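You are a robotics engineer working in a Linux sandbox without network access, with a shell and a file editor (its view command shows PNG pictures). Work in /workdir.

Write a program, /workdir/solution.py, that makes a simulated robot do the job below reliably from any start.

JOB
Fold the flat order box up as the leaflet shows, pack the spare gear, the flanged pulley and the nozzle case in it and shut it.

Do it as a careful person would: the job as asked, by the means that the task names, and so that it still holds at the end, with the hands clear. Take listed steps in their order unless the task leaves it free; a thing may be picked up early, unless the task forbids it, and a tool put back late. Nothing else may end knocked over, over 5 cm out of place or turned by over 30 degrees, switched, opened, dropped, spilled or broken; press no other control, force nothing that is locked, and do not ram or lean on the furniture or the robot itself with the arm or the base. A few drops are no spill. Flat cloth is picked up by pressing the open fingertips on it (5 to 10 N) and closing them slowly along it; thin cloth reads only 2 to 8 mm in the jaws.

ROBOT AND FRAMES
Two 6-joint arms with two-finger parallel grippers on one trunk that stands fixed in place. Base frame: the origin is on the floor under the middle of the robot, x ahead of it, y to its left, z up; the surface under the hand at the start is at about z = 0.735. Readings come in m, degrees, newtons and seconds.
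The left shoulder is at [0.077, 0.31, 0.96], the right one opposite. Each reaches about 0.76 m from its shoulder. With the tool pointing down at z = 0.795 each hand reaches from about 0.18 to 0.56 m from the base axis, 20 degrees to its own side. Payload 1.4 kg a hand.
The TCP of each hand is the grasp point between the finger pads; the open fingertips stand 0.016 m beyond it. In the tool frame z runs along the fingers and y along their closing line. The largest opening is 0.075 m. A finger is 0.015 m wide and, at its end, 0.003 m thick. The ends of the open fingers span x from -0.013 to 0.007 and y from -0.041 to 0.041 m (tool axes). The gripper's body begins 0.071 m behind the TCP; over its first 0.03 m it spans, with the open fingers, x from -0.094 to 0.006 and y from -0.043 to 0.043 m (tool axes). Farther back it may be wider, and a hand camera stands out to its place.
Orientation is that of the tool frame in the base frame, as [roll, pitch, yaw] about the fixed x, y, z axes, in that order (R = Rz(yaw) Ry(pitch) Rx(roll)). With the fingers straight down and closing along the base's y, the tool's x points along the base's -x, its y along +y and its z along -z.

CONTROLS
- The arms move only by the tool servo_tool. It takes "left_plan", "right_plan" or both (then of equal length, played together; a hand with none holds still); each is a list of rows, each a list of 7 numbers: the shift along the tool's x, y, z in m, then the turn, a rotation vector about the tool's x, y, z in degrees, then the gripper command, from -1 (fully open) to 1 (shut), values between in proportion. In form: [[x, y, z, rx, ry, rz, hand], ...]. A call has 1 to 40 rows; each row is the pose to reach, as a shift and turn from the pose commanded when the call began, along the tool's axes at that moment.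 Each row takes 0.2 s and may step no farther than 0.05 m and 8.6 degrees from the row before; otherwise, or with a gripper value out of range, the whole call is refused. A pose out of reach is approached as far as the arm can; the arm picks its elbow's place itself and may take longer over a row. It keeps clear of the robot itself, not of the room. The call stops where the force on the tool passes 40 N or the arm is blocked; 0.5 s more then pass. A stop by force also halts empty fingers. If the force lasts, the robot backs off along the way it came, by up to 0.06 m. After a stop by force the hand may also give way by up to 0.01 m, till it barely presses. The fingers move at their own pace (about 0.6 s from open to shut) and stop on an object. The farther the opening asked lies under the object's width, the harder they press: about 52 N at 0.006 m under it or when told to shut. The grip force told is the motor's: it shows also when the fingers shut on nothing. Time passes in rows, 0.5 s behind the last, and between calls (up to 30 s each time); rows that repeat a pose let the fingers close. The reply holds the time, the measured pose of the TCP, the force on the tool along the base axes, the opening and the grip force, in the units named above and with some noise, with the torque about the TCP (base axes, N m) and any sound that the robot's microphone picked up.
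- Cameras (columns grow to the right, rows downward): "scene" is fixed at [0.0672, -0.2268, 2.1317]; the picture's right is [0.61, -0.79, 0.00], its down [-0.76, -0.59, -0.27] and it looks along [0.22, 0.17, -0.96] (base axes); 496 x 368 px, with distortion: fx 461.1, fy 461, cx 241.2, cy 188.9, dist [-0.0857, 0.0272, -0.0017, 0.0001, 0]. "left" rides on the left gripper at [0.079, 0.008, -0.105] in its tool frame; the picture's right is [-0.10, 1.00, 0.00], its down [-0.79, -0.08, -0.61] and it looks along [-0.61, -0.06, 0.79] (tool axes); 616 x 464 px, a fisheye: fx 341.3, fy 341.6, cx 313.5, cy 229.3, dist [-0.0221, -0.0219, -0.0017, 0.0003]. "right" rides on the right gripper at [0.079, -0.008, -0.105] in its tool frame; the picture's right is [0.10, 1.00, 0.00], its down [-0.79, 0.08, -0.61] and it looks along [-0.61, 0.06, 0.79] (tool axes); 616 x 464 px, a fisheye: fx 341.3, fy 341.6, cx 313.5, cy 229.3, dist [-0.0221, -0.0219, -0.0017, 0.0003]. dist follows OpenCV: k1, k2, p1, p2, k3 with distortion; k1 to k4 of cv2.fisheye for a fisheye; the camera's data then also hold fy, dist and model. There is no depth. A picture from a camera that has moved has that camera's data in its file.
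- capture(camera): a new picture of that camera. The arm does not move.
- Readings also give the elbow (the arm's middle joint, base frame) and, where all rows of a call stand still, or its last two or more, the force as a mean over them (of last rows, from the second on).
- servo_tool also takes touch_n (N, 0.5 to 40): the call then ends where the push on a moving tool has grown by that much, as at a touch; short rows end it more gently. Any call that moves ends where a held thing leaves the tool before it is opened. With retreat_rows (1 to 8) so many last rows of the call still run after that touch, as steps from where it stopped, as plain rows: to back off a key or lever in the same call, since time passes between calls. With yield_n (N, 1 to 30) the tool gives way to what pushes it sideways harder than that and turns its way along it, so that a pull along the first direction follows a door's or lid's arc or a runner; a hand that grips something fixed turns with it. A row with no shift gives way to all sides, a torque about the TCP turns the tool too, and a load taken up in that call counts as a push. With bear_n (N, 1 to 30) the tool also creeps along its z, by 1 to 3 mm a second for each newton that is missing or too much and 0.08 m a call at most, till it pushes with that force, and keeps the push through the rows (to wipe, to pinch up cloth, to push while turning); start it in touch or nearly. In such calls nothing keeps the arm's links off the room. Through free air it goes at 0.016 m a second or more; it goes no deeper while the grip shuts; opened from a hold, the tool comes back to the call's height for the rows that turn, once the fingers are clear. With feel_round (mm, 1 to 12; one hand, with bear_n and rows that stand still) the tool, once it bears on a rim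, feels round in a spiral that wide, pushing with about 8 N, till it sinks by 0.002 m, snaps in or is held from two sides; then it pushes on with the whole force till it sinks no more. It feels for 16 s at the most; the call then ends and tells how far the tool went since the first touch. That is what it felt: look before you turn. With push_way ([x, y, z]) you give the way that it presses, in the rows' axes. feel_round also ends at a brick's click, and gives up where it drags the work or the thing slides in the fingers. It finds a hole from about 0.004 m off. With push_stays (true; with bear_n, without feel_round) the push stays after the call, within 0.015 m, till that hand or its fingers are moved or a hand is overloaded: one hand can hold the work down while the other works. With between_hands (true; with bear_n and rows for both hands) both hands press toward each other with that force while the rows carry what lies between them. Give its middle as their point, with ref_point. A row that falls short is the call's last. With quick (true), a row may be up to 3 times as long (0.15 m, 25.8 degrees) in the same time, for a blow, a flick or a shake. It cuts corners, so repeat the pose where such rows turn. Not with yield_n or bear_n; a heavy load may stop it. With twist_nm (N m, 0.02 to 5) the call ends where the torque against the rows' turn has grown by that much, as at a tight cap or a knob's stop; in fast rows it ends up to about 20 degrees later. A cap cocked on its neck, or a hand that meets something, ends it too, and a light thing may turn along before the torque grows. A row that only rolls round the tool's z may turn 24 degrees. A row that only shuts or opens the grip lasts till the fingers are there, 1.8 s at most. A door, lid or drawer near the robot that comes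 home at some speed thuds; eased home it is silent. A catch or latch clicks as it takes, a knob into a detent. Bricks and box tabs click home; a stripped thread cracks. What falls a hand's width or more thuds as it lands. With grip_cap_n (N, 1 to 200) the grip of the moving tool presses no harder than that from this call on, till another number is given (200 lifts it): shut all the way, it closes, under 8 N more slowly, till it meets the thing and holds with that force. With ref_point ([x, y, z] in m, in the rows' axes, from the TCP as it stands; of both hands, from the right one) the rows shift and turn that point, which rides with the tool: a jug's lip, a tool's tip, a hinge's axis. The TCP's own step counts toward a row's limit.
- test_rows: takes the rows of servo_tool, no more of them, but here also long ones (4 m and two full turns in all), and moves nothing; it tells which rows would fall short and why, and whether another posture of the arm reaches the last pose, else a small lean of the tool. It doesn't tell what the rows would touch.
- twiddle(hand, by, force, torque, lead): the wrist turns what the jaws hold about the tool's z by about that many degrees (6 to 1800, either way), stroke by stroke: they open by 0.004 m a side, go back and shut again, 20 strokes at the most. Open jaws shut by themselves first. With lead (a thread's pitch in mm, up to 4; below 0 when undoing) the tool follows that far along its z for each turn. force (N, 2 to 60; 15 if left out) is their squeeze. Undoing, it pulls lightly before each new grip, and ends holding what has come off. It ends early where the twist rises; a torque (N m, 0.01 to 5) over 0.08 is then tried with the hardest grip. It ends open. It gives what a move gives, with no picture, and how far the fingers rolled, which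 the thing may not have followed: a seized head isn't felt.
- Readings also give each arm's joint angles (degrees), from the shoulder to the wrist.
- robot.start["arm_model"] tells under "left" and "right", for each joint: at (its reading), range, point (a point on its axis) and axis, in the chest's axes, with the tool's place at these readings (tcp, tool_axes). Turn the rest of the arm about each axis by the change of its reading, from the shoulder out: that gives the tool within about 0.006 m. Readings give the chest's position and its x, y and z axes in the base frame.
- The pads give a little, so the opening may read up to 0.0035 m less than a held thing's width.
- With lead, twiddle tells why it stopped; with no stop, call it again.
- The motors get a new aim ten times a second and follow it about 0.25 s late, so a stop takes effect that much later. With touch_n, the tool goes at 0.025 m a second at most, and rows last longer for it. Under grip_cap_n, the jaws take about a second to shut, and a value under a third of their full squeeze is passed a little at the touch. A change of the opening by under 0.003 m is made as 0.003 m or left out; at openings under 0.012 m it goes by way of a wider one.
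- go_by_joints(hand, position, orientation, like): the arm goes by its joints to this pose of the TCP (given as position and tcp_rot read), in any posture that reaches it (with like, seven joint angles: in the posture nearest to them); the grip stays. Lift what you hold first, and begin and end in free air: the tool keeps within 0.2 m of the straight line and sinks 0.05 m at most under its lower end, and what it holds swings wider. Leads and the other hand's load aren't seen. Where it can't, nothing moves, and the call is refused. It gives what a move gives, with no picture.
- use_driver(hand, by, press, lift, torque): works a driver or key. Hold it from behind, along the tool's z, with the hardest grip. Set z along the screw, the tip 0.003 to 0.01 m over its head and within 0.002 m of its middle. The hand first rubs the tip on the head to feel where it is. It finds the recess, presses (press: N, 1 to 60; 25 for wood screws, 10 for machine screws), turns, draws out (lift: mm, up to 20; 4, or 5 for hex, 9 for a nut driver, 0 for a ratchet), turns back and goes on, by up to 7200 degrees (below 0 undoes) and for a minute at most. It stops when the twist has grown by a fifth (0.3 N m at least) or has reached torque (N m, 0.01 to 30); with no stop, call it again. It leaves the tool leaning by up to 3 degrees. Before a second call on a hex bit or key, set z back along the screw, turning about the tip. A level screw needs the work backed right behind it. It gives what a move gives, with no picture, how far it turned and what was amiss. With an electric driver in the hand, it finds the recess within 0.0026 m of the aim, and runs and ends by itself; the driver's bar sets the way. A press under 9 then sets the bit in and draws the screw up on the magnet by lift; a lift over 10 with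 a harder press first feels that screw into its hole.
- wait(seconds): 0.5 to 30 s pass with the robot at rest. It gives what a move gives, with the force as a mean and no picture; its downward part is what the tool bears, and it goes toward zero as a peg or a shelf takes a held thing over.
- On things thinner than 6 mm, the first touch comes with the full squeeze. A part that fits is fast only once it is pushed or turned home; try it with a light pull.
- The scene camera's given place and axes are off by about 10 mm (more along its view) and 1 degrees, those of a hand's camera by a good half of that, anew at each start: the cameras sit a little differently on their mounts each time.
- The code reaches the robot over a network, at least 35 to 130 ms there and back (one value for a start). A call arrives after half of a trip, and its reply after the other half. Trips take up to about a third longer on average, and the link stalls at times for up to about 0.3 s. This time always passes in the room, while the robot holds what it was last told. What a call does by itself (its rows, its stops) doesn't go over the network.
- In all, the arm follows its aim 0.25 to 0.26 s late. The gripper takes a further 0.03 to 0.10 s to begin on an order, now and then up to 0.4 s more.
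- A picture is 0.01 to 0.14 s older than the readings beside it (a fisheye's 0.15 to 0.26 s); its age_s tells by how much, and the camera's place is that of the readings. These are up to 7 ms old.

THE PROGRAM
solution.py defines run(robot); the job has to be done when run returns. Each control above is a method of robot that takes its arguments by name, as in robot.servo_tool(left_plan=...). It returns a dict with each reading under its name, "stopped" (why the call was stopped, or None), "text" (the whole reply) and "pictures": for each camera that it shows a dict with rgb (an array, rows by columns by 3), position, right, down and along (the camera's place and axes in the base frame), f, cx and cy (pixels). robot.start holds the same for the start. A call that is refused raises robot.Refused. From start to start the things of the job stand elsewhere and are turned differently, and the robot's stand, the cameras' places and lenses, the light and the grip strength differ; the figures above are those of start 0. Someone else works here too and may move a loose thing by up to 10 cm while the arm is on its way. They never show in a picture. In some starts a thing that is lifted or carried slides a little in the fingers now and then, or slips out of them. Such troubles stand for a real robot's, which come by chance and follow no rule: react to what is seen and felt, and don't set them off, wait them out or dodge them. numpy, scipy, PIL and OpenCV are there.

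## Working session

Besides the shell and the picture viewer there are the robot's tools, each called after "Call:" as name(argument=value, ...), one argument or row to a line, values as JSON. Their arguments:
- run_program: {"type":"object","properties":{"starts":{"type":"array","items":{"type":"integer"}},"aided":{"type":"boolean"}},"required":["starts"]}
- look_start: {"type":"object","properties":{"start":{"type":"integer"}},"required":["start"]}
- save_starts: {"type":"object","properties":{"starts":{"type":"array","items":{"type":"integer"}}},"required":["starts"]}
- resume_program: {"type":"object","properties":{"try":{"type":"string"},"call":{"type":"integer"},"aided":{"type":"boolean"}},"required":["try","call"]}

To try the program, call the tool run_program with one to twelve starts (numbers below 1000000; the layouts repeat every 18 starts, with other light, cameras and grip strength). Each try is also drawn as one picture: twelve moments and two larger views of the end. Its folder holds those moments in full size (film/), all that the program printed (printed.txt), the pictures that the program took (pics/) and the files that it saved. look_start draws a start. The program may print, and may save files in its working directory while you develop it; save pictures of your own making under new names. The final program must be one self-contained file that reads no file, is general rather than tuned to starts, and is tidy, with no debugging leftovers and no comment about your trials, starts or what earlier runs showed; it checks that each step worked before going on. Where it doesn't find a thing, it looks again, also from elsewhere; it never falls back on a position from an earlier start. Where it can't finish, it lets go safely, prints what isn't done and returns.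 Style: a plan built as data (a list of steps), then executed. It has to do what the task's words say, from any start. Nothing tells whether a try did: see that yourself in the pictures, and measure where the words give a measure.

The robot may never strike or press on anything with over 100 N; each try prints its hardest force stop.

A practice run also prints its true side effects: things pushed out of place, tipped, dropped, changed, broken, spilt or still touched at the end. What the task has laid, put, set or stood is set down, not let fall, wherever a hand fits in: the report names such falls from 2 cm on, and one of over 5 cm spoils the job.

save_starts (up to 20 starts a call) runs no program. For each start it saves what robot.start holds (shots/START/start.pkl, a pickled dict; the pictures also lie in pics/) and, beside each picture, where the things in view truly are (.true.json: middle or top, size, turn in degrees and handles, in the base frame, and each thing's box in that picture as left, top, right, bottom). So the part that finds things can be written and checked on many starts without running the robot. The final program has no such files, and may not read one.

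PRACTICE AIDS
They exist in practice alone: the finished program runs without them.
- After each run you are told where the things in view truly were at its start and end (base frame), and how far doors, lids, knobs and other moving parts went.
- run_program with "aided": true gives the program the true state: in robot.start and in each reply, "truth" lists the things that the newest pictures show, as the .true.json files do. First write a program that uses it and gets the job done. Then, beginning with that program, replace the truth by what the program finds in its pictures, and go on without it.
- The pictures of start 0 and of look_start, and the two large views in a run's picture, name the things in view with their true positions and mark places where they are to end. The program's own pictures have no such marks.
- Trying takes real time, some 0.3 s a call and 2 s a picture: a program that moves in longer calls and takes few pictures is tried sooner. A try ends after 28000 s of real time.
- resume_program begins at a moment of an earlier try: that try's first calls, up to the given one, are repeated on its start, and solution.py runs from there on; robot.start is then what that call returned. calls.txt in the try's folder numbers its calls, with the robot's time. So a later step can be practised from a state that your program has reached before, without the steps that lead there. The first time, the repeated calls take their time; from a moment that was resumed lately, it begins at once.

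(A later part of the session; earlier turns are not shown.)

```bash
cd /workdir && cat src/4_steps.py
```

```text
# ---------------------------------------------------------------- poses on the box

SLACK = [0, 0, 0]


def sole(rot):
    """How far the lowest corner of the shut fingertips lies under the point between them."""
    return -min((rot @ [x, y, 0])[2] for x in (-0.007, 0.005) for y in (-0.0025, 0.0025))


def touch_pose(box, spot, bearing, tilt, roll=0):
    """Fingertips set down on a spot (x, y, z in the box's frame)."""
    rot = attitude(box.yaw + bearing, tilt, roll)
    return Way(box.at(spot) + Z * sole(rot), rot)


def pinch_pose(box, panel, angle, along, out, lean, flip):
    """Fingers on both faces of a panel, pointing at its crease."""
    hinge, flat, normal, axis = box.hinge(panel, along)
    outward, normal = turn(axis, angle) @ flat, turn(axis, angle) @ normal
    return Way(hinge + outward * out * MM, frame(normal * flip, turn(normal, lean) @ -outward))


def front_pose(box, point, tilt, gap, lean, force=(0, 0), moment=0):
    """Fingers astride the front wall, the inner one at a point (mm inward of the front crease, and up)."""
    across, pointing = box.way(turn(X, tilt) @ Y), box.way(turn(X, tilt) @ -Z)
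    tip = box.at([0, point[0] + PANELS['front'][1][1], point[1]]) - across * gap * MM / 2
    return Way(tip, frame(-across, turn(across, lean) @ pointing), gap * MM, box.way(np.r_[0, force]),
               box.way(-X) * moment, pace=0.006)


def tipped(box, way, angle):
    """A pose that rides with the tray as it is tipped over its front edge."""
    tilt, edge = turn(box.way(X), angle), box.at([0, -78, 0])
    return way.but(tip=edge + tilt @ (way.tip - edge), rot=tilt @ way.rot)


def wall_pose(box, press=0):
    """Fingers pinching the finished front wall."""
    return front_pose(box, (8.5, 22), 0, 10, 30).but(width=None, force=-press * Z, pace=0.02)


def flap_pose(box, angles, along, lean, flip):
    back, lid, flap = angles
    return pinch_pose(box.bent({'back': back, 'lid': lid}), 'flap', flap, along, 20, lean, flip)


# ---------------------------------------------------------------- holding and moving the box

def steady(job, hand, spot, bearing, tilt, roll=0, press=9):
    """Hold the box down with shut fingertips."""
    if job.holds.get(hand) == spot:
        return
    job.release(hand)

    def pose():
        return touch_pose(job.box, spot, bearing, tilt, roll).but(width=0)

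    job.near(hand, pose().up(0.015))
    job.move(hand, pose().but(pace=0.004), Way(force=-press * Z))
    job.holds[hand] = spot


def take_wall(job):
    """Hold the tray by its front wall with the left hand."""
    hand = job.left
    if job.holds.get(hand) != 'wall':
        job.release(hand)
        job.near(hand, wall_pose(job.box).back(0.045).but(width=0.04), height=TABLE + 0.085)
        job.move(hand, wall_pose(job.box).but(pace=0.01), Way(width=0, rows=4))
        job.holds[hand] = 'wall'
    if not 0.006 < hand.gap < 0.016:
        raise Trouble('the left hand does not hold the front wall')


def carry_tray(job, place):
    job.park(job.right)
    take_wall(job)
    box = job.box
    job.move(job.left, *[wall_pose(box.toward(place, part), 0.5).but(spin=5) for part in np.linspace(0, 1, 6)],
             wall_pose(box.toward(place), 8))
    job.expect(place=place, shift=5)


def carry_blank(job, place):
    """Pinch the raised right side and take the card to a place by it."""
    hand, panel = job.right, 'right side'
    job.park(job.left)
    job.release(hand)
    start = job.box.angle[panel]
    slope = max(start, min(start + 22, 80))

    def pose(box, angle, along, lean, flip):
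        return pinch_pose(box, panel, angle, along, 26, lean, flip).but(spin=4)

    def entry(along, lean, flip):
        way, under = pose(job.box, slope, along, lean, flip), 48 * polar(slope - job.box.angle[panel])[1] - 7
        return way.but(tip=way.tip - way.rot[:, 1] * flip * max(0, under) * MM, width=0.03, pace=0.008)

    last, *option = job.choose(
        hand, product((min(slope, start + 10), max(slope, 80)), (-40, 0, 40), range(-30, 31, 15), (1, -1)),
        lambda last, *o: [entry(*o).back(0.04)] + [pose(job.box.toward(place, part), slope + (last - slope) * part, *o)
                                                   for part in (0, 0.5, 1)],
        cost=lambda last, along, lean, flip: 0.2 * last + 0.1 * abs(along) + 0.1 * abs(lean), enough=15)
    job.near(hand, entry(*option).back(0.04), within=0.03)
    box = job.box
    job.move(hand, entry(*option).back(0.03), settle=1)
    job.move(hand, entry(*option), Way(width=0.008, rows=2), pose(box, slope, *option).but(width=0, rows=2), Way(rows=2))
    job.holds[hand] = 'side'
    if hand.gap < 0.0015:
        raise Trouble('the right side is not in the fingers')
    job.move(hand, *[pose(box.toward(place, part), slope + (last - slope) * part, *option).but(force=-Z)
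                     for part in np.linspace(0, 1, 6)], Way(force=SLACK), settle=2)
    job.expect({panel: (last, 6)}, place, shift=5)


def slide_blank(job, place):
    """Press the fingertips on the floor and draw the flat card over the table."""
    hand = job.right
    job.park(job.left)
    job.release(hand)

    def pose(box, x, y, bearing, tilt):
        return touch_pose(box, (x, y, CARD), bearing, tilt).but(width=0.05)

    option = job.choose(hand, product((0, 40), (0, 30), range(0, 360, 30), (0, 15, 30)),
                        lambda *o: [pose(job.box.toward(place, part), *o) for part in (0, 1)],
                        cost=lambda x, y, bearing, tilt: 0.05 * (x + y) + 0.1 * tilt)
    job.near(hand, pose(job.box, *option).up(0.03), within=0.03)
    start, end = pose(job.box, *option), pose(job.box.toward(place), *option)
    pull = unit(end.tip - start.tip) * 3.5
    job.move(hand, start.up(0.005).but(pace=0.01), start.but(pace=0.003), Way(force=-9 * Z), Way(force=pull - 9 * Z),
             end.but(pace=0.01), Way(force=-9 * Z))
    job.move(hand, Way(force=SLACK), end.up(0.07))
    job.expect(place=place, shift=8)
    job.look(hand)


# ---------------------------------------------------------------- sides and ears

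def rise(box, panel):
    return box.angle[panel] + (box.angle['inner'] if panel == 'top' else 0)


def prise(job, panel):
    """Start a panel off the table: one finger pins the card, the other grips the panel's edge, and the hand rocks."""
    hand, press, rock = job.right, 22, 33
    length, spots, inset = (53.2, (-18, 18), 2.5) if panel == 'top' else (48, (-45, 0, 45), 0)
    job.park(job.left)
    job.release(hand)
    start = np.radians(max(0, rise(job.box, panel)))
    behind = 69 - length * np.cos(start)

    def pose(angle, span, along, lean, flip, push=0, share=0, draw=0):
        hinge, flat, normal, axis = job.box.hinge(panel, along)
        across, up = turn(axis, angle) @ flat, turn(axis, angle) @ normal
        pin = hinge + (normal * CARD / 2 - flat * (behind - inset)) * MM
        return Way(pin + across * span / 2, frame(across * flip, turn(across, lean) @ -up),
                   force=-push * Z - draw * flat, moment=np.cross(across * span * (share - 0.5), -push * Z))

    def span_at(angle):
        slope = np.arctan2(length * np.sin(start), behind + length * np.cos(start))
        sight = slope + np.radians(angle)
        return (behind * np.cos(sight) + np.sqrt(length ** 2 - (behind * np.sin(sight)) ** 2)) * np.cos(slope) * MM

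    option = job.choose(hand, product(spots, (-15, -8, 0, 8, 15), (1, -1)),
                        lambda *o: [pose(angle, 0.07, *o) for angle in (0, rock)],
                        cost=lambda along, lean, flip: 0.4 * abs(lean), enough=25)
    job.near(hand, pose(-2.3, OPEN, *option).up(0.015 + length * MM * np.sin(start)).but(width=OPEN))
    down = pose(-2.3, OPEN, *option)
    job.move(hand, down.up(0.005).but(pace=0.006), settle=2)
    job.move(hand, down.but(pace=0.003), pose(-2.3, OPEN, *option, 5, 0.5), pose(-2.3, OPEN, *option, press, 0.4))
    job.move(hand, Way(width=0.05), pose(-2.3, 0.068, *option, press, 0.4).but(rows=3), grip_cap_n=10)
    lead = hand.gap - span_at(0) - 0.005
    job.move(hand, *[pose(angle, span_at(angle), *option, press - 7 * max(0, 1.5 * angle / rock - 0.5), draw=4)
                     .but(width=span_at(angle) + lead, spin=9) for angle in np.linspace(0, rock, 9)])
    job.move(hand, Way(width=OPEN, force=SLACK),
             Way(hand.tip + Z * 0.05 + job.box.hinge(panel)[1] * 0.005, pose(10, 0.07, *option).rot), grip_cap_n=200)
    job.expect({'top': (12, 6), 'inner': (2, 2)} if panel == 'top' else {panel: (20 + 0.6 * np.degrees(start), 12)})
    job.glance(hand, panel)


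def fold_side(job, panel):
    """Push a side up and far over with the shut fingers, and press it there until the crease has set."""
    hand = job.right
    steady(job, job.left, (5, -105, CARD), 95, 48, -90, press=15)
    job.release(hand)

    def pose(angle, along, tilt, lean, flip, start, press=0, clear=0):
        hinge, flat, normal, axis = job.box.hinge(panel, along)
        tilt, out = tilt * np.clip((110 - angle) / 40, 0, 1), 39 if angle < 80 else 42
        outward, inner = turn(axis, angle) @ flat, turn(axis, angle) @ normal
        across, up = turn(axis, tilt) @ flat, turn(axis, tilt) @ normal
        if angle >= 90 + tilt:
            lever, tip = out, outward * out - inner * (2.5 + 1.5 * polar(angle)[1])
        else:
            lever, tip = 48, outward * 48 - inner * 1.5 + across * 3.5 - up * (48 - out)
        push = turn(axis, max(angle + 90, min(150, angle + 125))) @ flat
        moment = 0.14 * np.clip((angle - start) / (15 + 0.6 * start), 0, 1)
        return Way(hinge + (tip + across * clear) * MM, frame(across * flip, turn(across, lean) @ -up), 0,
                   push * moment / (lever * MM * (push @ inner)) + press * (turn(axis, 258) @ flat), pace=0.008)

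    start = job.box.angle[panel]
    option = job.choose(hand, product((-20, 0, 20), (-10, 0, 10), (-15, 0, 15), (1, -1)),
                        lambda *o: [pose(angle, *o, start, clear=8) for angle in (start, 90, 145)],
                        cost=lambda along, tilt, lean, flip: 0.2 * abs(tilt + 10) + 0.1 * abs(lean) + 0.05 * abs(along))
    job.near(hand, pose(start, *option, start, clear=10).up(0.03))
    start = job.box.angle[panel]
    job.move(hand, pose(start, *option, start, clear=8), settle=1)
    job.move(hand, *[pose(angle, *option, start) for angle in np.linspace(start, 138, 10)],
             pose(142, *option, start, press=7).but(rows=2))
    before, downward = hand.pose()[0], turn(job.box.hinge(panel)[3], 145) @ Z
    for _ in range(10):
        job.move(hand, pose(150, *option, start, press=21).but(rows=3))
        if (hand.pose()[0] - before) @ downward > 0.005:
            break
    job.move(hand, *[pose(angle, *option, start).but(force=SLACK, pace=0.012) for angle in (138, 120, 100, 80)],
             pose(75, *option, start).up(0.06).but(force=SLACK, pace=0.02))
    side = panel.split()[0]
    job.expect({panel: (87, 8), side + ' front ear': (-14, 6), side + ' back ear': (-14, 6)})
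    job.glance(hand, panel, side + ' front ear', side + ' back ear')


def fold_ear(job, panel, lean, flip, farthest, hold):
    """Pinch an ear from above and roll it round its crease."""
    hand, side = job.right, PANELS[panel][0]
    steady(job, job.left, *hold)
    job.release(hand)

    def pose(angle):
        box = job.box.bent({side: 91})
        axis = box.hinge(panel)[3]
        upward = np.sign(axis[2])
        way = pinch_pose(box, panel, angle, 6 * upward, 45, 0, flip)
        closing = way.rot[:, 1]
        return way.but(rot=frame(closing, turn(closing * flip, lean) @ (-axis * upward)), spin=8)

    def entry():
        start = max(-4, job.box.angle[panel])
        return start, pose(start).but(width=min(OPEN, 0.036 + 0.002 * (start - job.box.angle[panel])), pace=0.01)

    job.near(hand, entry()[1].up(0.04))
    start, way = entry()
    job.move(hand, way.up(0.03), way, Way(width=0, rows=5))
    job.move(hand, *[pose(angle) for angle in np.linspace(start, farthest, 12)])
    job.move(hand, *[pose(angle) for angle in np.linspace(farthest, 96, 6)], Way(width=0.02, rows=3),
             pose(96).up(0.055))
    job.expect({panel: (84, 10)}, loosen={side: 2})
    job.glance(hand, panel, side)


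# ---------------------------------------------------------------- the double front wall

FRONT_MOMENT, TOP_MOMENT = 0.19, 0.125


def strip_point(front, curl, out):
    """A point on the outside of the inner wall, seen along the creases, in mm from the front crease."""
    top = front + min(90, max(0.7 * curl, curl - 13))
    return ([0, CARD / 2] + 48 * polar(180 - front) + 7 * polar(180 - top) + out * polar(180 - front - curl)
            + CARD / 2 * polar(270 - front - curl))


def moment_of(lever, force):
    return (lever[1] * force[0] - lever[0] * force[1]) * MM


def pin_floor(job):
    job.release(job.left)
    steady(job, job.right, (0, 38, CARD), -102, 35, press=18)


def curl_front(job):
    """Push the inner wall up by its edge, so that it stays standing."""
    hand = job.left
    pin_floor(job)

    def path():
        def edge(curl, depth, push, tilt=20, clear=0):
            point = strip_point(0, curl, 46.2) + depth * polar(tilt - 90) - [3.3 + clear, 0]
            return front_pose(job.box, point, tilt, 0, 12, (push, 0))

        start = rise(job.box, 'top')
        rising = [edge(start, 4.5, 0, clear=8), edge(start, 4.5, 1.5)]
        rising += [edge(*row) for row in ((22, 4.5, 4.5), (35, 5, 6), (50, 6, 6), (62, 8, 5.5, 14)) if row[0] > start]
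        return rising + [front_pose(job.box, (y, z), 5, 0, 12, force) for y, z, force in (
            (-58, 36, (5, -1.5)), (-46, 34, (5, -1)), (-34, 32, (4.5, -1)), (-24, 30, (4, -1.5)),
            (-45, 32, (1.5, 0)), (-65, 32, (0, 0)), (-80, 32, (0, 0)))]

    job.near(hand, path()[0].up(0.025))
    ways = path()
    job.move(hand, ways[0].up(0.01), settle=2)
    job.move(hand, ways[0].but(pace=0.004), settle=1)
    job.move(hand, *ways[1:], Way(ways[-1].tip + Z * 0.06 - job.box.way(Y) * 0.02))
    job.expect({'top': (58, 12), 'inner': (2, 2), 'front': (0.5, 1.5)})
    job.glance(hand, 'top')


def lift_front(job):
    """Pinch the standing inner wall and draw the front wall up by it."""
    hand = job.left
    pin_floor(job)

    def path():
        start, ways = rise(job.box, 'top'), []
        for front, slope, share in ((0, start, 0), (15, start + 12, 1), (30, 82, 1), (45, 89, 1), (60, 93, 1),
                                    (78, 95, 1), (55, 92, 0.4), (38, 90, 0)):
            point = strip_point(front, slope - front, 26) - CARD / 2 * polar(270 - slope)
            spring = TOP_MOMENT * (slope - front - start) / 67
            force = polar(90 - front) * (FRONT_MOMENT * share - spring) / 0.048
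            ways.append(front_pose(job.box, point, 90 - slope, 0, 20, force,
                                   spring - moment_of(point - 48 * polar(180 - front), force)))
        return ways

    job.near(hand, path()[0].back(0.04).but(width=0.03))
    ways = path()
    job.move(hand, ways[0].but(width=0.03, pace=0.008), Way(width=0, rows=4))
    job.move(hand, *ways[1:])
    job.move(hand, Way(width=0.04, force=SLACK, rows=3), hand.way().up(0.06))
    job.expect({'front': (36, 10), 'top': (50, 10), 'inner': (2, 2)})
    job.glance(hand, 'front', 'top')


def roll_front(job):
    """Stand the front wall up and roll the inner wall over the ears with one finger, then squeeze the two together."""
    hand, out = job.left, 38
    pin_floor(job)

    def path():
        front, curl, ways = job.box.angle['front'], rise(job.box, 'top'), []
        for now, bent in (front - 3, curl - 8), (front + 11, curl + 10), (62, 70), (72, 82), (82, 90):
            point = strip_point(now, bent, out) - [1.25 * (1 + polar(now + bent)[1]), 0]
            levers = point - [0, CARD / 2] - 51 * polar(177 - now), point
            force = np.linalg.solve([[moment_of(lever, axis) for axis in np.eye(2)] for lever in levers],
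                                    [0.14 * np.clip((bent - curl) / 45, 0, 1), FRONT_MOMENT * max(0, now - front) / 55])
            ways.append(front_pose(job.box, point, 0, 48, 20, force))
        for slope, push in (5, 5), (15, 8), (30, 9), (45, 7), (60, 5), (75, 3), (84, 1):
            point = [7, 49.5] + out * polar(-slope) + CARD / 2 * polar(90 - slope)
            ways.append(front_pose(job.box, point, 0, point[0] + CARD / 2, 20, (2, -push)))
        return ways

    job.near(hand, path()[0].up(0.04))
    ways, bias = path(), np.zeros(3)
    job.move(hand, ways[0].but(pace=0.015), settle=1)
    for index, way in enumerate(ways[1:]):
        job.move(hand, way.but(tip=way.tip + bias))
        bias = np.clip(bias + 0.5 * (way.tip - hand.pose()[0]), -0.01, 0.01) * (1 if index < 3 else Z)
    for cap in 25, 12, 6:
        job.move(hand, Way(width=0, force=-2 * Z, rows=5), grip_cap_n=cap)
    job.move(hand, Way(width=0.03, force=SLACK, rows=3), hand.way().up(0.08), grip_cap_n=200)
    job.expect({'front': (89, 8), 'top': (82, 5), 'inner': (95, 12), 'right side': (88, 3), 'left side': (88, 3),
                'right front ear': (89, 4), 'left front ear': (89, 4)})
    job.glance(hand, 'front', 'inner')


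def seat_tabs(job):
    """Press on the top of the front wall until its tabs click into the floor."""
    hand = job.left
    job.park(job.right)
    job.release(hand)

    def pose(*option):
        return touch_pose(job.box, (0, -72, 52), *option).but(width=0)

    option = job.choose(hand, product((0, 180), (0, 10, 20), (-90, 90)), lambda *o: [pose(*o)],
                        cost=lambda bearing, tilt, roll: 0.3 * tilt)
    job.near(hand, pose(*option).up(0.02))
    job.move(hand, pose(*option).up(0.008), settle=2)
    job.move(hand, pose(*option).but(pace=0.004), Way(force=-15 * Z, rows=5), Way(force=-25 * Z, rows=4), Way(rows=2))
    job.move(hand, Way(force=SLACK), pose(*option).up(0.04))
    if job.clicks >= 2:
        job.expect({'front': (89.5, 0.5), 'top': (90, 0.5), 'inner': (89, 0.5)})


# ---------------------------------------------------------------- the lid

def lid_angles(box):
    return np.array([box.angle[name] for name in ('back', 'lid', 'flap')])


def behind_lid(box, way):
    """A pose drawn back so far that the hand can come down to it behind the standing lid."""
    rear = box.local(box.corners())[:, 1].max() - box.local(way.tip)[1]
    return way.but(tip=way.tip + box.way(Y) * max(0.075, rear * MM + 0.03 + way.width / 2) + Z * 0.04)


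def raise_lid(job):
    """Tip the tray to get the lid off the table, pinch the flap and set the creases of the back wall and the lid."""
    left, right, tip = job.left, job.right, 32
    path = ((92, 4, -6), (0, -1.5, 2)), ((23, 74, -14), (0, -1, -6)), ((45, 36, 0), SLACK)
    job.park(right)
    take_wall(job)
    box = job.box
    option = job.choose(right, product((0, 25, 50), (-45, -30, -15, 0), (1, -1)),
                        lambda *o: [tipped(box, flap_pose(box, (0, 0, 15), *o), tip).back(0.04)]
                        + [flap_pose(box, angles, *o) for angles, _ in path],
                        cost=lambda along, lean, flip: 0.1 * abs(lean))
    entry = tipped(box, flap_pose(box, (0, 0, 12), *option), tip - 2).but(width=0.07, pace=0.01)
    job.travel(right, entry.back(0.045), TABLE + 0.085)
    job.move(left, tipped(box, wall_pose(box), tip).but(spin=4), settle=1)
    job.move(right, entry, Way(width=0, rows=4))
    parts = np.linspace(0, 1, 8)
    job.both([tipped(box, wall_pose(box, 5 * part ** 2), tip * (1 - part)) for part in parts],
             [tipped(box, flap_pose(box, (45 * part, 0, 12 * (1 - part)), *option), (tip - 2) * (1 - part))
              .but(spin=9, pace=0.04) for part in parts])
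    now = (45, 0, 0)
    for angles, force in path:
        job.move(right, *[flap_pose(box, step, *option).but(force=push) for step, push in
                          zip(between(now, angles, 5), between(right.force[:3], box.way(force), 5))])
        now = angles
    job.move(right, Way(width=0.04, rows=3), right.way().up(0.05))
    job.expect({'back': (32, 8), 'lid': (35, 8), 'flap': (0, 5)})
    job.glance(right, 'back', 'lid')


def set_back(job):
    """Push the back wall upright from behind, so that it stays standing steeper."""
    hand = job.right
    take_wall(job)

    def pose(back, lid, tilt, press=0):
        box = job.box.bent({'back': back, 'lid': lid})
        return Way(box.at([0, 133, -1], 'lid'), attitude(box.yaw - 90, tilt, 90), 0,
                   box.way(np.r_[0, polar(back + 100)]) * press, pace=0.006)

    job.near(hand, behind_lid(job.box, pose(*lid_angles(job.box)[:2], 58)), within=0.02)
    behind, (back, lid, _) = job.box.way(Y), lid_angles(job.box)
    ways = [pose(back + (92 - back) * part, lid + 8 * part, 58 - 8 * part, 5 * part) for part in np.linspace(0, 1, 6)]
    job.move(hand, Way(ways[0].tip + behind * 0.012), settle=1)
    job.both([Way(rows=4), Way(force=behind * 4 - 8 * Z, rows=8)], ways + [Way(rows=6)])
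    job.both([Way(force=-8 * Z, rows=4)], [way.but(force=SLACK, pace=0.012) for way in ways[:1:-1]]
             + [behind_lid(job.box, ways[0]).but(pace=0.02)])
    job.expect({'back': (50, 8), 'lid': (lid + 3, 6), 'right back ear': (86, 2), 'left back ear': (86, 2)})
    job.glance(hand, 'back', 'lid')


def fold_wing(job, panel):
    """Pinch a wing of the standing lid from above and roll it round its crease."""
    hand = job.right
    take_wall(job)

    def pose(angle, lean, flip):
        axis = job.box.hinge(panel)[3]
        upward = np.sign(axis @ job.box.way(Y, 'lid'))
        way = pinch_pose(job.box, panel, angle, 34 * upward, 28, 0, flip)
        closing = way.rot[:, 1]
        return way.but(rot=frame(closing, turn(closing * flip, lean * upward) @ (-axis * upward)), spin=8)

    start = job.box.angle[panel]
    option = job.choose(hand, product((0, 8, 15), (1, -1)),
                        lambda *o: [pose(start, *o).back(0.06)] + [pose(angle, *o) for angle in (start, 80, 158)],
                        cost=lambda lean, flip: -0.2 * lean, enough=15)
    job.near(hand, pose(start, *option).back(0.045).but(width=0.06), within=0.02)
    start = job.box.angle[panel]
    job.move(hand, pose(start, *option).but(pace=0.01), Way(width=0, rows=4))
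    job.move(hand, *[pose(angle, *option) for angle in np.linspace(start, 158, 13)])
    job.move(hand, *[pose(angle, *option) for angle in np.linspace(158, 93, 6)], Way(width=0.015, rows=3),
             pose(93, *option).up(0.055))
    job.expect({panel: (78, 12)}, loosen={'back': 3, 'lid': 3})
    job.glance(hand, panel)


def nip_wing(job, panel):
    """Push a wing flat against the lid and nip the two together, so that it stays folded past square."""
    hand = job.right
    take_wall(job)

    def path():
        hinge, flat, normal, _ = job.box.hinge(panel)
        up = job.box.way(Y, 'lid')
        return [Way(hinge + (up * 35 + flat * (out + 5.5) + normal * (high - gap / 2)) * MM,
                    frame(np.cross(up, flat), -up), gap * MM, -push * flat, pace=0.006, rows=2)
                for out, high, gap, push in ((20, 29, 46, 0), (4, 29, 46, 0.5), (-8, 28, 46, 1.7), (-22, 26, 44, 2.6),
                                             (-24, 24, 25, 2.6), (-24, 14, 15, 1.5), (-24, 3, 0, 0))]

    job.near(hand, path()[0].back(0.045), within=0.02)
    ways = path()
    job.move(hand, ways[0].but(pace=0.01), *ways[1:], Way(rows=6))
    job.move(hand, *[way.but(force=SLACK, pace=0.008) for way in ways[-2::-1]], Way(ways[0].tip + Z * 0.055))
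    job.expect({panel: (93, 8)}, loosen={'back': 3, 'lid': 3})
    job.glance(hand, panel)


def fold_flap(job):
    """Pinch the flap and bend it over while the lid leans back."""
    hand, path = job.right, (((23, 19, 116), 2.5), ((35, 33, 54), 0))
    take_wall(job)

    def entry(*option):
        return flap_pose(job.box, lid_angles(job.box), *option).but(width=0.06, pace=0.01)

    option = job.choose(hand, product((-25, 0), (-55, -45, -30), (1, -1)),
                        lambda *o: [entry(*o).back(0.04), flap_pose(job.box, path[0][0], *o),
                                    flap_pose(job.box, path[1][0], *o).back(0.04)],
                        cost=lambda along, lean, flip: 0.1 * abs(lean) + 0.05 * abs(along), enough=15)
    job.near(hand, entry(*option).but(tip=entry(*option).tip + job.box.way(Y, 'flap') * 0.04), within=0.02)
    box, now = job.box, lid_angles(job.box)
    job.move(hand, entry(*option), Way(width=0, rows=4))
    for angles, pull in path:
        job.move(hand, *[flap_pose(box, step, *option).but(force=force) for step, force in zip(
            between(now, angles, 7), between(hand.force[:3], box.way(np.r_[0, polar(42)]) * pull, 7))])
        now = angles
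    job.move(hand, Way(width=0.05, rows=4), hand.way().back(0.05), hand.way().back(0.06).up(0.04))
    job.expect({'flap': (54, 10), 'back': (31, 5), 'lid': (34, 6)})
    job.glance(hand, 'lid', 'flap')


def shut_lid(job):
    """The right hand lowers the lid and braces the back wall while the left tucks the flap in."""
    left, right, span = job.left, job.right, 0.07

    def lid_pose(back, lid, press=0, brace=0):
        box = job.box.bent({'back': back, 'lid': lid})
        tilt = np.interp(back + lid, (100, 150, 160, 180), (50, 43, 38, 33))
        across, pointing = box.way(turn(X, -tilt) @ Y), box.way(turn(X, -tilt) @ -Z)
        return Way(box.at([0, 179.5, 0], 'lid') + across * (span / 2 + 0.001), frame(-across, pointing), span,
                   box.way(Z, 'lid') * press - box.way(Y) * brace, pace=0.006)

    def nudge_pose(y, z, push=0):
        return Way(job.box.at([0, y, z]), attitude(job.box.yaw + 90, 55), 0.04, job.box.way(Y) * push)

    def tuck_pose(angles, out, push=0, clear=0):
        _, y, z = job.box.local(job.box.bent(angles).at([0, 266.3 + out, 0], 'flap'))
        aside, under = (1.5, 13) if out > 39 else (4, 5.5)
        return nudge_pose(y - aside - clear, max(57, z - under), push).but(pace=0.005, rows=2)

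    job.release(left)
    job.near(left, nudge_pose(-105, 45), height=TABLE + 0.085)
    job.move(left, nudge_pose(-95, 32), nudge_pose(-81, 32).but(pace=0.005))
    job.near(right, behind_lid(job.box, lid_pose(*lid_angles(job.box)[:2])), height=TABLE + 0.15, within=0.02)
    behind, (back, lid, flap) = job.box.way(Y), lid_angles(job.box)
    job.move(right, Way(lid_pose(back, lid).tip + behind * 0.015), settle=1)
    job.move(right, *[lid_pose(back + (89 - back) * part, lid + (59 - lid) * part ** 2, 2.7 * part)
                      for part in np.linspace(0, 1, 5)])
    job.move(left, nudge_pose(-125, 40), nudge_pose(-140, 80))
    job.expect({'back': (87, 3), 'lid': (66, 6), 'right back ear': (89, 1), 'left back ear': (89, 1)}, shift=4)
    job.look(left)
    job.move(left, tuck_pose({}, 39.2, clear=12).but(pace=0.015), settle=1)
    for angle, push in (flap + 10, 1.5), (90, 3), (115, 3.5), (135, 5), (105, 1), (65, 0):
        job.both([tuck_pose({'flap': angle}, 39.2, push)], [lid_pose(89, 59, 3 + push / 2, push).but(rows=2)])
    job.move(left, tuck_pose({'flap': 65}, 39.2, clear=15), tuck_pose({'flap': 68}, 24, clear=25).but(pace=0.015))
    job.expect({'flap': (72, 8)}, loosen={'back': 2, 'lid': 4})
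    job.look(left)
    job.move(left, tuck_pose({}, 24, clear=8), settle=1)
    for angle, push in (90, 2), (110, 3.5):
        job.both([tuck_pose({'flap': angle}, 24, push)], [lid_pose(89, 60, 3, push).but(rows=2)])
    for lid, angle, press in (70, 110, 4), (76, 106, 5), (79, 104, 5.5):
        job.both([tuck_pose({'back': 89, 'lid': lid, 'flap': angle}, 23, 3)], [lid_pose(89, lid, press, 3).but(rows=3)])
    job.both([nudge_pose(-90, 62).but(pace=0.008)], [lid_pose(89, 80, 5).but(rows=3)])
    job.move(right, lid_pose(89, 83, 5).but(pace=0.003), Way(rows=2))
    job.both([nudge_pose(-130, 100)], [Way(force=SLACK), right.way().back(0.07)])
    job.expect({'back': (87, 5), 'lid': (91, 8), 'flap': (88, 5)})
    job.glance(left, 'back', 'lid')
```

```bash
cd /workdir && cat src/5_plan.py src/z_dev.py b.py
```

```text
# ---------------------------------------------------------------- packing

def grasp_pose(foot, across, tilt):
    """Fingers round a part that stands on a point, closing along the heading across."""
    rot = attitude(across - 90, tilt)
    return Way(foot + Z * 0.009 + rot[:, 2] * (0.007 - sole(rot)) / -rot[2, 2], rot)


def pack(job, name, spot):
    """Pick a part up with the left hand and set it down on a spot of the box's floor."""
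    hand, part, height = job.left, PARTS[name], TABLE + 0.085
    job.park(job.right)
    job.release(hand)
    seen, oblong = job.find(name), part.length > 1.2 * part.width

    def goal(turned, tilt):
        return grasp_pose(job.box.at([*spot, CARD]), job.box.yaw + turned, tilt)

    def check_hold():
        if hand.gap < 0.012:
            raise Trouble('the %s is not in the fingers' % name)

    grips = seen.yaw + np.array([0, 180]) if oblong else heading(seen.foot - hand.arm.points[0]) + np.array([70, 90, 110])
    grip, tilt, turned = job.choose(
        hand, product(grips, range(0, 35, 5), (0, 180) if oblong else (160, 180, 200)),
        lambda grip, tilt, turned: [way.up(lift) for lift in (0, 0.08)
                                    for way in (grasp_pose(seen.foot, grip, tilt), goal(turned, tilt))],
        cost=lambda grip, tilt, turned: 0.1 * tilt + bool(turned % 180), enough=12)
    job.travel(hand, grasp_pose(seen.foot, grip, tilt).back(0.04).but(width=OPEN), height, settle=1)
    first, seen = seen, job.spot(hand, name)
    if seen is None or np.linalg.norm(seen.foot - first.foot) > 0.03:
        raise Trouble('the %s has moved' % name)
    grip += oblong * wrap(2 * (seen.yaw - grip)) / 2
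    job.move(hand, grasp_pose(seen.foot, grip, tilt).back(0.025), settle=1)
    job.move(hand, grasp_pose(seen.foot, grip, tilt).but(pace=0.008), Way(width=0, rows=4))
    check_hold()
    job.holds[hand] = 'part'
    job.travel(hand, goal(turned, tilt).back(0.075), height)
    check_hold()
    job.look(hand)
    job.move(hand, goal(turned, tilt).back(0.025), settle=2)
    job.move(hand, goal(turned, tilt).but(pace=0.006), Way(force=-3 * Z, rows=2))
    job.move(hand, Way(width=min(OPEN, hand.gap + 0.014), force=SLACK, rows=3))
    del job.holds[hand]
    job.move(hand, hand.way().back(0.03), hand.way().back(0.03).up(0.05).but(width=OPEN))
    job.expect()
    job.spot(hand, name)


# ---------------------------------------------------------------- the robot at work

PARKS = {'left': Way(np.array([0.33, 0.28, 0.92]), attitude(-5, 5), OPEN),
         'right': Way(np.array([0.27, -0.44, 0.95]), attitude(-30), OPEN)}
VANTAGES = (0, 10, 0), (0, 15, 70), (0, 15, -70), (50, 25, -50), (-50, 25, 50), (0, 30, 0)
TABLE_SPOTS = np.array([(x, y, TABLE) for x in (0.42, 0.54) for y in (-0.36, -0.18, 0, 0.18, 0.36)])


class Job(Rig):
    """The arms, what they hold and what is known."""

    def __init__(self, robot):
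        super().__init__(robot)
        self.belief, self.holds, self.parts = Belief(), {}, {}
        self.belief.reset(PLACE, [*self.right.tip[:2] / MM + [100, 0], 180], [100, 100, 100])
        self.earlier, self.pictures, self.gauged = self.belief.mean, dict(robot.start['pictures']), set()

    @property
    def box(self):
        return Box(self.belief.mean[BOX])

    def other(self, hand):
        return self.left if hand is self.right else self.right

    def expect(self, angles=(), place=None, shift=2.5, loosen=()):
        """Note what a step should have brought about: {crease: (angle, spread)}, and the box's new place."""
        for name, (angle, spread) in dict(angles).items():
            self.belief.reset([ANGLE[name]], angle, spread)
        for name, spread in dict(loosen).items():
            self.belief.loosen(ANGLE[name], spread)
        if place is not None:
            self.belief.mean[BOX][:3] += self.box.offset(place)
        self.belief.loosen(BOX.start + np.arange(3), shift * np.array([1, 1, 0.5]))

    def choose(self, hand, options, poses, cost=lambda *option: 0, enough=20):
        """The option whose poses leave the arm the most room."""
        others = self.other(hand).arm.hull(self.other(hand).q)
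        rooms = {option: min(enough, *(hand.arm.ease(way.tip, way.rot, others) for way in poses(*option)))
                 for option in options}
        option = max(rooms, key=lambda option: rooms[option] + 3 * min(0, rooms[option] - 8) - cost(*option))
        room = rooms[option]
        self.chosen = room, option
        return option

    def near(self, hand, way, height=None, within=0.012):
        """Go to a pose near the work and look from there; follow the box if it lies a little elsewhere."""
        self.holds.pop(hand, None)
        for _ in range(3):
            before = self.box
            self.travel(hand, way, height or before.top() + 0.035)
            self.look(hand)
            spin = self.box.rot @ before.rot.T
            old, way = way, way.but(tip=self.box.origin + spin @ (way.tip - before.origin), rot=spin @ way.rot)
            if np.linalg.norm(way.tip - old.tip) < within:
                return
            if np.linalg.norm(self.box.origin - before.origin) > 0.03:
                break
        raise Trouble('the box has moved')

    def adopt(self, belief):
        self.belief = belief
        for hand in self.hands.values():
            hand.learn(belief.mean[ARM[hand.name]].copy())

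    def capture(self, hand):
        """A new picture. The joints' play is unknown again, and the bent creases may have crept."""
        self.pictures[hand.name] = self.robot.capture(camera=hand.name)['pictures'][hand.name]
        self.belief.reset(np.arange(BOX.stop)[ARM[hand.name]][PLAY], 0, ERROR_SPREAD[PLAY])
        for index in ANGLE.values():
            self.belief.loosen(index, 1 if abs(self.belief.mean[index]) > 8 else 0.1)
        return self.view(hand)

    def view(self, hand):
        return View(self.pictures[hand.name], hand, self.other(hand))

    def look(self, hand):
        """Bring what is known up to date with a picture."""
        fit = best_fit(self.capture(hand), self.belief, self.earlier)
        if fit.lines > 20:
            if fit.share < 0.7:
                raise Trouble('the box does not look as expected')
            self.adopt(fit.belief)

    def aimed(self, hand, point, rot, distance):
        """A pose that points at a point from a distance, or from farther off if the hand needs that to clear the box."""
        lowest = ((HAND[:, :3] @ rot.T)[:, 2] - HAND[:, 3]).min()
        rise = max(self.box.top(), Box(self.earlier[BOX]).top()) + 0.02 - lowest - point[2]
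        return Way(point - rot[:, 2] * max(distance, rise / max(0.3, -rot[2, 2])), rot)

    def glance(self, hand, *creases):
        """Look from a pose near by that shows the angles of some creases well."""
        view, middle = self.view(hand), self.box.middle(creases[0])
        rots = [turn(axis, lean) @ hand.rot for axis in (X, Y) for lean in (-40, -20, 20, 40)] + [hand.rot]
        ways = [self.aimed(hand, middle + [*shift, 0], rot, 0.07) for rot in rots if rot[2, 2] < -0.6
                for shift in product((-0.05, 0, 0.05), repeat=2)]
        ways = [way for way in ways if hand.arm.ease(way.tip, way.rot, view.balls) > 10]
        if ways:
            self.travel(hand, min(ways, key=lambda way: doubt_left(view, self.belief, way, creases)
                                  + 0.002 * np.abs(hand.arm.posture(way.tip, way.rot) - hand.q).max()),
                        self.box.top() + 0.03)
        self.look(hand)

    def tour(self, hand, points, vantages, distance):
        """Take a hand to one pose after another from which its camera takes in points on the table."""
        self.park(self.other(hand))
        self.holds.pop(hand, None)
        for point, (aside, tilt, roll) in product(points, vantages):
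            way = self.aimed(hand, point, attitude(heading(point - hand.arm.points[0]) + aside, tilt, roll), distance)
            if hand.arm.ease(way.tip, way.rot, self.view(hand).balls) > 8:
                self.travel(hand, way.but(width=OPEN), way.tip[2])
                yield self.capture(hand)

    def survey(self, hand, swing):
        """Find the box from high above, wherever it lies."""
        spots = sorted(TABLE_SPOTS, key=lambda spot: np.linalg.norm(spot - self.box.origin))
        for view in self.tour(hand, [self.near_side(hand)] + spots[:4], VANTAGES[::5], 0.19):
            self.gauge(hand, view)
            found = search_box(view, self.belief, swing).belief.mean[PLACE]
            fit = best_fit(view, self.belief.but(PLACE, found, [20, 20, 6]), self.earlier)
            if self.belief.spread(PLACE).max() < 30:
                fit = max(fit, best_fit(view, self.belief, self.earlier), key=lambda new: new.score + 8 * (new is not fit))
            if fit.share > 0.78 and fit.lines > 50:
                return self.adopt(fit.belief)
        raise Trouble('the box is not to be seen')

    def near_side(self, hand):
        """The middle of the box's floor, or the point toward it where a hand still looks down with ease."""
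        foot = np.r_[hand.arm.points[0][:2], TABLE]
        return foot + unit(self.box.origin - foot) * min(0.46, np.linalg.norm(self.box.origin - foot))

    def gauge(self, hand, view):
        """Measure where a hand's fingertips lie for its camera, if that is still to be done."""
        belief = None if hand.name in self.gauged else see_fingertips(view, self.belief, hand.gap)
        if belief:
            self.gauged.add(hand.name)
            self.adopt(belief)

    def spot(self, hand, name):
        """Look for a part from where the hand is."""
        self.look(hand)
        self.parts[name] = see_part(self.view(hand), PARTS[name])
        return self.parts[name]

    def find(self, name):
        """Look for a part until it shows, beginning over the box or where the part was seen last."""
        last = self.parts.get(name) or see_part(self.view(self.left), PARTS[name])
        first = self.box.origin + Y * 0.22 if last is None else last.foot
        spots = sorted(TABLE_SPOTS, key=lambda spot: np.linalg.norm(spot - first))
        for view in self.tour(self.left, [first, self.box.origin] + spots, VANTAGES[::5], 0.14):
            self.parts[name] = see_part(view, PARTS[name])
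            if self.parts[name]:
                return self.parts[name]
        raise Trouble('the %s is not to be seen' % name)

    def release(self, hand):
        """Take a hand off what it holds."""
        held = self.holds.pop(hand, 'park')
        if held in ('wall', 'side'):
            self.move(hand, Way(width=0.036, force=SLACK, rows=4), hand.way().back(0.06))
        elif held != 'park':
            self.move(hand, Way(force=SLACK), hand.way().up(0.05))
        if held == 'side':
            angle = self.box.angle['right side']
            self.expect({'right side': (angle if angle > 82 else 0.3 * angle + 21, 10)}, shift=4)
            self.look(hand)
        elif held != 'park':
            self.expect()

    def park(self, hand):
        if self.holds.get(hand) != 'park':
            self.release(hand)
            self.travel(hand, PARKS[hand.name], TABLE + 0.1 if hand is self.left else self.box.top() + 0.035)
            self.holds[hand] = 'park'

    def let_go(self):
        """Whatever has happened, set down what is carried, open the fingers and draw both hands back."""
        for hand in self.hands.values():
            held = self.holds.pop(hand, None)
            if held == 'part' and hand.gap > 0.012:
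                with suppress(Trouble):
                    self.move(hand, hand.way().up(TABLE + 0.008 - hand.tip[2]).but(pace=0.006), touch_n=6)
            with suppress(Trouble):
                self.move(hand, Way(width=min(OPEN, hand.gap + 0.02), force=SLACK, rows=4))
            with suppress(Trouble):
                if hand.tip[2] < self.box.top() + 0.02:
                    self.move(hand, hand.way().back(0.04))
            with suppress(Trouble):
                self.move(hand, hand.above(hand.way(), self.box.top() + 0.04), grip_cap_n=200)

    def recover(self, creases):
        """Let go and find out afresh how the box lies."""
        self.let_go()
        changed = [name for name, index in ANGLE.items() if abs(self.belief.mean - self.earlier)[index] > 5]
        self.expect(loosen={name: 10 for name in (*creases, *changed)})
        self.survey(self.right, 45)

    def bring(self, place):
        """See to it that the box lies at a place."""
        for _ in range(4):
            if np.all(np.abs(self.box.offset(place)) < [12, 12, 6]):
                return
            if self.box.angle['front'] > 80:
                carry_tray(self, place)
            elif self.box.angle['right side'] > 25:
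                carry_blank(self, place)
            else:
                slide_blank(self, place)
        raise Trouble('the box does not come to its place')


def find_box(job):
    """Find the flat box, and let each arm learn its errors by looking at it in several postures."""
    for hand in job.right, job.left:
        job.survey(hand, 180 if hand is job.right else 12)
        for view in job.tour(hand, [job.near_side(hand)], VANTAGES[1:5], 0.11):
            job.gauge(hand, view)
            fit = best_fit(view, job.belief, job.earlier)
            if fit.share > 0.78:
                job.adopt(fit.belief)


# ---------------------------------------------------------------- the plan

@dataclass
class Step:
    """What to do and where the box has to lie for it; the step is repeated until a measure is as large as wanted.

    When the tries are used up, the least measure still lets the work go on.
    """
    name: str
    place: tuple
    action: object
    args: tuple
    measure: object
    wanted: float = 1
    least: float = 1
    tries: int = 3


@dataclass
class Bend:
    """The summed angles of some creases, as a measure."""
    creases: tuple

    def __call__(self, job):
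        return sum(job.box.angle[name] for name in self.creases)


def bend(*creases):
    return Bend(creases)


def packed(name):
    return lambda job: bool(job.parts.get(name)) and np.all(np.abs(job.box.local(job.parts[name].foot)[:2]) < [72, 58])


NEAR, ASKEW, SQUARE, WINGS, FACING = (462, -180), (440, -185, 140), (400, -156, 195), (450, -120, 133), (395, -100, 174)
HOLD_LEFT, HOLD_RIGHT = ((-60, -160, CARD), 50, 45), ((68, -160, CARD), 75, 48, 45)

PLAN = [
    Step('find the box', None, find_box, (), lambda job: len(job.gauged), 2, 2),
    Step('start the right side', NEAR, prise, ('right side',), bend('right side'), 29, 25, 6),
    Step('start the left side', ASKEW, prise, ('left side',), bend('left side'), 29, 20, 6),
    Step('fold the left side up', SQUARE, fold_side, ('left side',), bend('left side'), 84, 78),
    Step('fold the right side up', SQUARE, fold_side, ('right side',), bend('right side'), 84, 78),
    Step('fold the right front ear in', SQUARE, fold_ear, ('right front ear', 0, -1, 158, HOLD_LEFT),
         bend('right front ear'), 77, 65),
    Step('fold the right back ear in', SQUARE, fold_ear, ('right back ear', 0, 1, 160, HOLD_LEFT),
         bend('right back ear'), 81, 70),
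    Step('fold the left back ear in', SQUARE, fold_ear, ('left back ear', -5, 1, 156, HOLD_LEFT),
         bend('left back ear'), 81, 70),
    Step('fold the left front ear in', SQUARE, fold_ear, ('left front ear', -7, -1, 152, HOLD_RIGHT),
         bend('left front ear'), 75, 65),
    Step('start the inner wall', SQUARE, prise, ('top',), bend('top', 'inner'), 9, 6, 4),
    Step('curl the inner wall up', SQUARE, curl_front, (), bend('top', 'inner'), 48, 38),
    Step('lift the front wall', SQUARE, lift_front, (), bend('front'), 27, 18),
    Step('roll the front wall over the ears', SQUARE, roll_front, (), bend('top', 'inner'), 160, 150, 4),
    Step('press the tabs home', SQUARE, seat_tabs, (), lambda job: job.clicks, 2, 2),
    Step('raise the back wall and the lid', SQUARE, raise_lid, (), bend('back', 'lid'), 50, 45),
    Step('fold the right wing in', WINGS, fold_wing, ('right wing',), bend('right wing'), 62, 55),
    Step('fold the left wing in', WINGS, fold_wing, ('left wing',), bend('left wing'), 62, 55),
    Step('set the left wing', WINGS, nip_wing, ('left wing',), bend('left wing'), 88, 80),
    Step('set the right wing', WINGS, nip_wing, ('right wing',), bend('right wing'), 88, 80),
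    Step('fold the flap', FACING, fold_flap, (), bend('flap'), 44, 30),
    Step('pack the spare gear', FACING, pack, ('spare gear', (42, 27)), packed('spare gear'), tries=5),
    Step('pack the flanged pulley', FACING, pack, ('flanged pulley', (-42, 27)), packed('flanged pulley'), tries=5),
    Step('pack the nozzle case', FACING, pack, ('nozzle case', (0, -24)), packed('nozzle case'), tries=5),
    Step('stand the back wall up', FACING, set_back, (), bend('back'), 41, 30, 2),
    Step('shut the lid', FACING, shut_lid, (), bend('back', 'lid'), 174, 174, 4),
]


def perform(job, step):
    """Try a step until it has worked; a mishap costs half a try."""
    job.earlier, tries = job.belief.mean.copy(), 0
    while step.measure(job) < step.wanted and tries < step.tries:
        try:
            if step.place:
                job.bring(step.place)
            step.action(job, *step.args)
            tries += 1
        except Trouble:
            job.recover(getattr(step.measure, 'creases', ()))
            tries += 0.5
    return step.measure(job) >= step.least


def work(job, plan):
    for index, step in enumerate(plan):
        if not perform(job, step):
            return plan[index:]
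    job.park(job.left)
    job.park(job.right)
    return []


# ================================================================ development harness
import pickle,time,traceback
np.set_printoptions(precision=1,suppress=True,linewidth=200)
NAMES={'front':'front wall','top':'wall top','inner':'inner wall','back':'back wall','flap':'lid flap','right wing':'right lid wing','left wing':'left lid wing'}
AB=dict(zip(CREASES,'f t i b l fl rs rfe rbe rw ls lfe lbe lw'.split()))
def truth_state(T):
    n=lambda k:'flat order box '+NAMES.get(k,k); b=T['flat order box']
    return np.r_[np.array(b['centre'][:2])*1e3,b['yaw']%360,[T[n(k)]['now'] if n(k) in T else 0 for k in CREASES]]
def fresh_truth(T,seen):
    t=truth_state(T); ok=np.r_[['flat order box' in seen]*3,['flat order box '+NAMES.get(k,k) in seen for k in CREASES]]
    P=[(k,m,np.array(T['flat order box '+NAMES.get(k,k)]['centre'])) for k,m in(('lid',(0,195.4,1.5)),('flap',(0,285.9,1.5)),('right wing',(106.3,195.3,1.5)),('left wing',(-106.3,195.3,1.5))) if 'flat order box '+NAMES.get(k,k) in seen]
    if P and max(p[2][2] for p in P)>0.75:
        from scipy.optimize import least_squares
        t0=t.copy(); t0[6]=t[6] if ok[6] else min(t[6],33) if t[7]<60 else 88
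        def res(x):
            u=t.copy(); u[6:8]=x; b=Box(u); return np.r_[np.concatenate([(b.at(m,k)-c)*1e3 for k,m,c in P]),(x-t0[6:8])*np.where(ok[6:8],0.5,0.1)]
        t[6:8]=least_squares(res,t0[6:8]).x; ok[6]=ok[7]=True
    return t,ok
I=lambda v:','.join('%d'%round(x) for x in v)
OPT=dict(dry=False,resume=None,verbose=False,stop=None)
class Count:
    def __init__(s,r): s.r=r; s.n=0; s.start=r.start; s.Refused=r.Refused
    def __getattr__(s,k):
        def f(**a):
            s.n+=1; r=getattr(s.r,k)(**a)
            if k=='capture' and JOB: JOB[0].note(r); JOB[0].shot=s.n
            return r
        return f
Base=Job
class Dev(Base):
    def __init__(s,robot):
        s.T={}; s.seen=[]; s.looks=[]; s.index=0; s.shown=None; s.shot=0
        if not OPT['resume']: Base.__init__(s,robot); s.note(robot.start); return
        d,H,bel,holds,robot.n=pickle.loads(OPT['resume']); s.__dict__.update(d); s.robot=robot; s.reply=robot.start; s.hands={}; s.looks=[]; s.parts={k:v and Sighting(*v) for k,v in s._parts.items()}
        for h in HANDS:
            x=s.hands[h]=Hand.__new__(Hand); x.__dict__.update(H[h][0]); x.arm=Arm.__new__(Arm); x.arm.__dict__.update(H[h][1])
        s.left,s.right=s.hands['left'],s.hands['right']; s.belief=Belief(); s.belief.__dict__.update(bel); s.holds={s.hands[h]:v for h,v in holds.items()}
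        s.take(robot.wait(seconds=0.5))
        s.pictures={h:robot.capture(camera=h)['pictures'][h] for h in HANDS}; s.gauged=set(s.gauged)
    def mark(s,name):
        d={k:v for k,v in s.__dict__.items() if k not in('robot','hands','left','right','belief','holds','reply','looks','last','pictures','parts')}; d['parts']={}; d['_parts']={k:v and (v.foot,v.yaw) for k,v in s.parts.items()}
        H={h:({k:v for k,v in x.__dict__.items() if k!='arm'},x.arm.__dict__) for h,x in s.hands.items()}
        pickle.dump((d,H,s.belief.__dict__,{h.name:v for h,v in s.holds.items()},s.robot.n),open('ck_%s.pkl'%name,'wb'))
    def note(s,r):
        t=r.get('truth')
        if t:
            if isinstance(t,dict): t=t.get('things',t)
            s.seen=[x['name'] for x in t]
            for x in t: s.T[x['name']]=x
    def take(s,r):
        Base.take(s,r); s.note(r)
        odd=[l for l in r['text'].split('\n') if not l.startswith(('left_','right_','chest','time','left joints','right joints','stops so far'))]
        if odd: say('   !!',' | '.join(odd)[:200])
    def changes(s):
        if 'flat order box' not in s.T: return ''
        t=truth_state(s.T); old=s.shown if s.shown is not None else t*0; out=''
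        if np.abs(t-old)[:3].max()>1.5: out+='@%s '%I(t[:3]); old[:3]=t[:3]
        for i,k in enumerate(CREASES):
            if abs(t[3+i]-old[3+i])>1.5: out+='%s=%.0f '%(AB[k],t[3+i]); old[3+i]=t[3+i]
        s.shown=old; tl=s.T['flat order box']['tilt']
        return out+('t%d'%tl if tl>1 else '')
    def send(s,plans,**kw):
        try: Base.send(s,plans,**kw)
        finally:
            if OPT['verbose']:
                for h in plans:
                    t=h.pose()[0]; b=s.box; say('    ',h.name[0],I(b.local(t)),'e',I(b.rot.T@(h.tip-t)*1e3),'F',I(b.rot.T@h.push()),'w%.0f'%(h.gap*1e3),s.changes())
    def choose(s,hand,*a,**k):
        o=Base.choose(s,hand,*a,**k); (OPT['dry'] or OPT['verbose'] or s.chosen[0]<3) and say('   #',hand.name,'%.0f'%s.chosen[0],I(o)); return o
    def recover(s,creases):
        import sys; say('  RECOVER',sys.exc_info()[1],s.changes()); Base.recover(s,creases)
JOB=[]
_best,_part,_search=best_fit,see_part,search_box
def best_fit(view,belief,earlier):
    fit=_best(view,belief,earlier); s=JOB[0]; hand='left' if view.arm is s.left.arm else 'right'
    s.looks.append(dict(hand=hand,step=s.index,q={h:x.q for h,x in s.hands.items()},force={h:x.force for h,x in s.hands.items()},gap={h:x.gap for h,x in s.hands.items()},mean=belief.mean.copy(),cov=np.float32(belief.cov),earlier=earlier,after=fit.belief.mean.copy(),T=dict(s.T),seen=s.seen,n=s.shot))
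    m=fit.belief.mean[BOX]; sp=fit.belief.spread(BOX); out=' '.join('%s~%.0f'%(AB[k],m[3+i])+('(%.0f)'%sp[3+i] if sp[3+i]>2.5 else '') for i,k in enumerate(CREASES) if belief.spread(ANGLE[k])>3.5 or abs(m[3+i]-belief.mean[ANGLE[k]])>3)
    if 'flat order box' in s.T:
        t,ok=fresh_truth(s.T,s.seen); d=m-t; d[2]=wrap(d[2]); out+=' | '+s.changes()+' | E '+I(d[:3])+' '+' '.join('%s%+.0f'%(AB[k],d[3+i]) for i,k in enumerate(CREASES) if ok[3+i] and abs(d[3+i])>3)
    else: out+=' @'+I(m[:3])
    OPT['dry'] or say('  %s%d n%d .%d'%(hand[0],s.shot,fit.lines,fit.share*100),out); return fit
def see_part(view,part):
    r=_part(view,part); s=JOB[0]; name=[k for k in PARTS if PARTS[k] is part][0]; t=s.T.get(name)
    OPT['dry'] or say('  part',name[-6:],r and I(np.r_[r.foot*1e3,r.yaw%180]),t and I(np.r_[np.array(t['centre'][:2])*1e3,t['foot_top_z'][0]*1e3,t['yaw']%180,t['tilt']])); return r
LOG=open('log.txt','w')
def say(*a): print(*a,file=LOG,flush=True)
plain=perform
def perform(job,step):
    job.index=PLAN.index(step); job.mark('%02d'%job.index); say('%02d %s (call %d, %ds)'%(job.index,step.name,job.robot.n,job.reply['time']),job.changes())
    if job.index==OPT['stop']: raise Trouble('stop')
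    return plain(job,step)
def run(robot):
    JOB.clear(); job=Dev(Count(robot)); JOB.append(job)
    try:
        say('LEFT',[s.name for s in work(job,PLAN[job.index:])][:1],job.changes())
    except Exception as e:
        say('TROUBLE',e if isinstance(e,Trouble) else ' '.join(l.strip() for l in traceback.format_exc().split('\n') if l.strip(' ~^'))[-420:],job.changes()); OPT['dry'] or robot.capture(camera='scene')
    pickle.dump(job.looks,open('looks.pkl','wb'))
# b.py [key=value ...] [resume=RUN:START:STEP] : build solution.py for development; "final" builds the plain program
import sys,glob,pickle
src=''.join(open(f).read() for f in sorted(glob.glob('/workdir/src/[0-9]_*.py')))
if sys.argv[1:]!=['final']:
    src+=open('/workdir/src/z_dev.py').read(); o={}
    for a in sys.argv[1:]:
        k,v=a.split('=',1)
        if k=='resume':
            r,s,m=v.split(':'); f=glob.glob('/workdir/runs/%03d_start%s/ck_%s.pkl'%(int(r),s or '*',m))[0]; o[k]=open(f,'rb').read(); print(f.split('/')[-2],'call',pickle.loads(o[k])[-1])
        elif k=='extra': src+=open(v).read()
        else: o[k]=eval(v)
    src+='OPT.update(%r)\n'%o
open('/workdir/solution.py','w').write(src)
```

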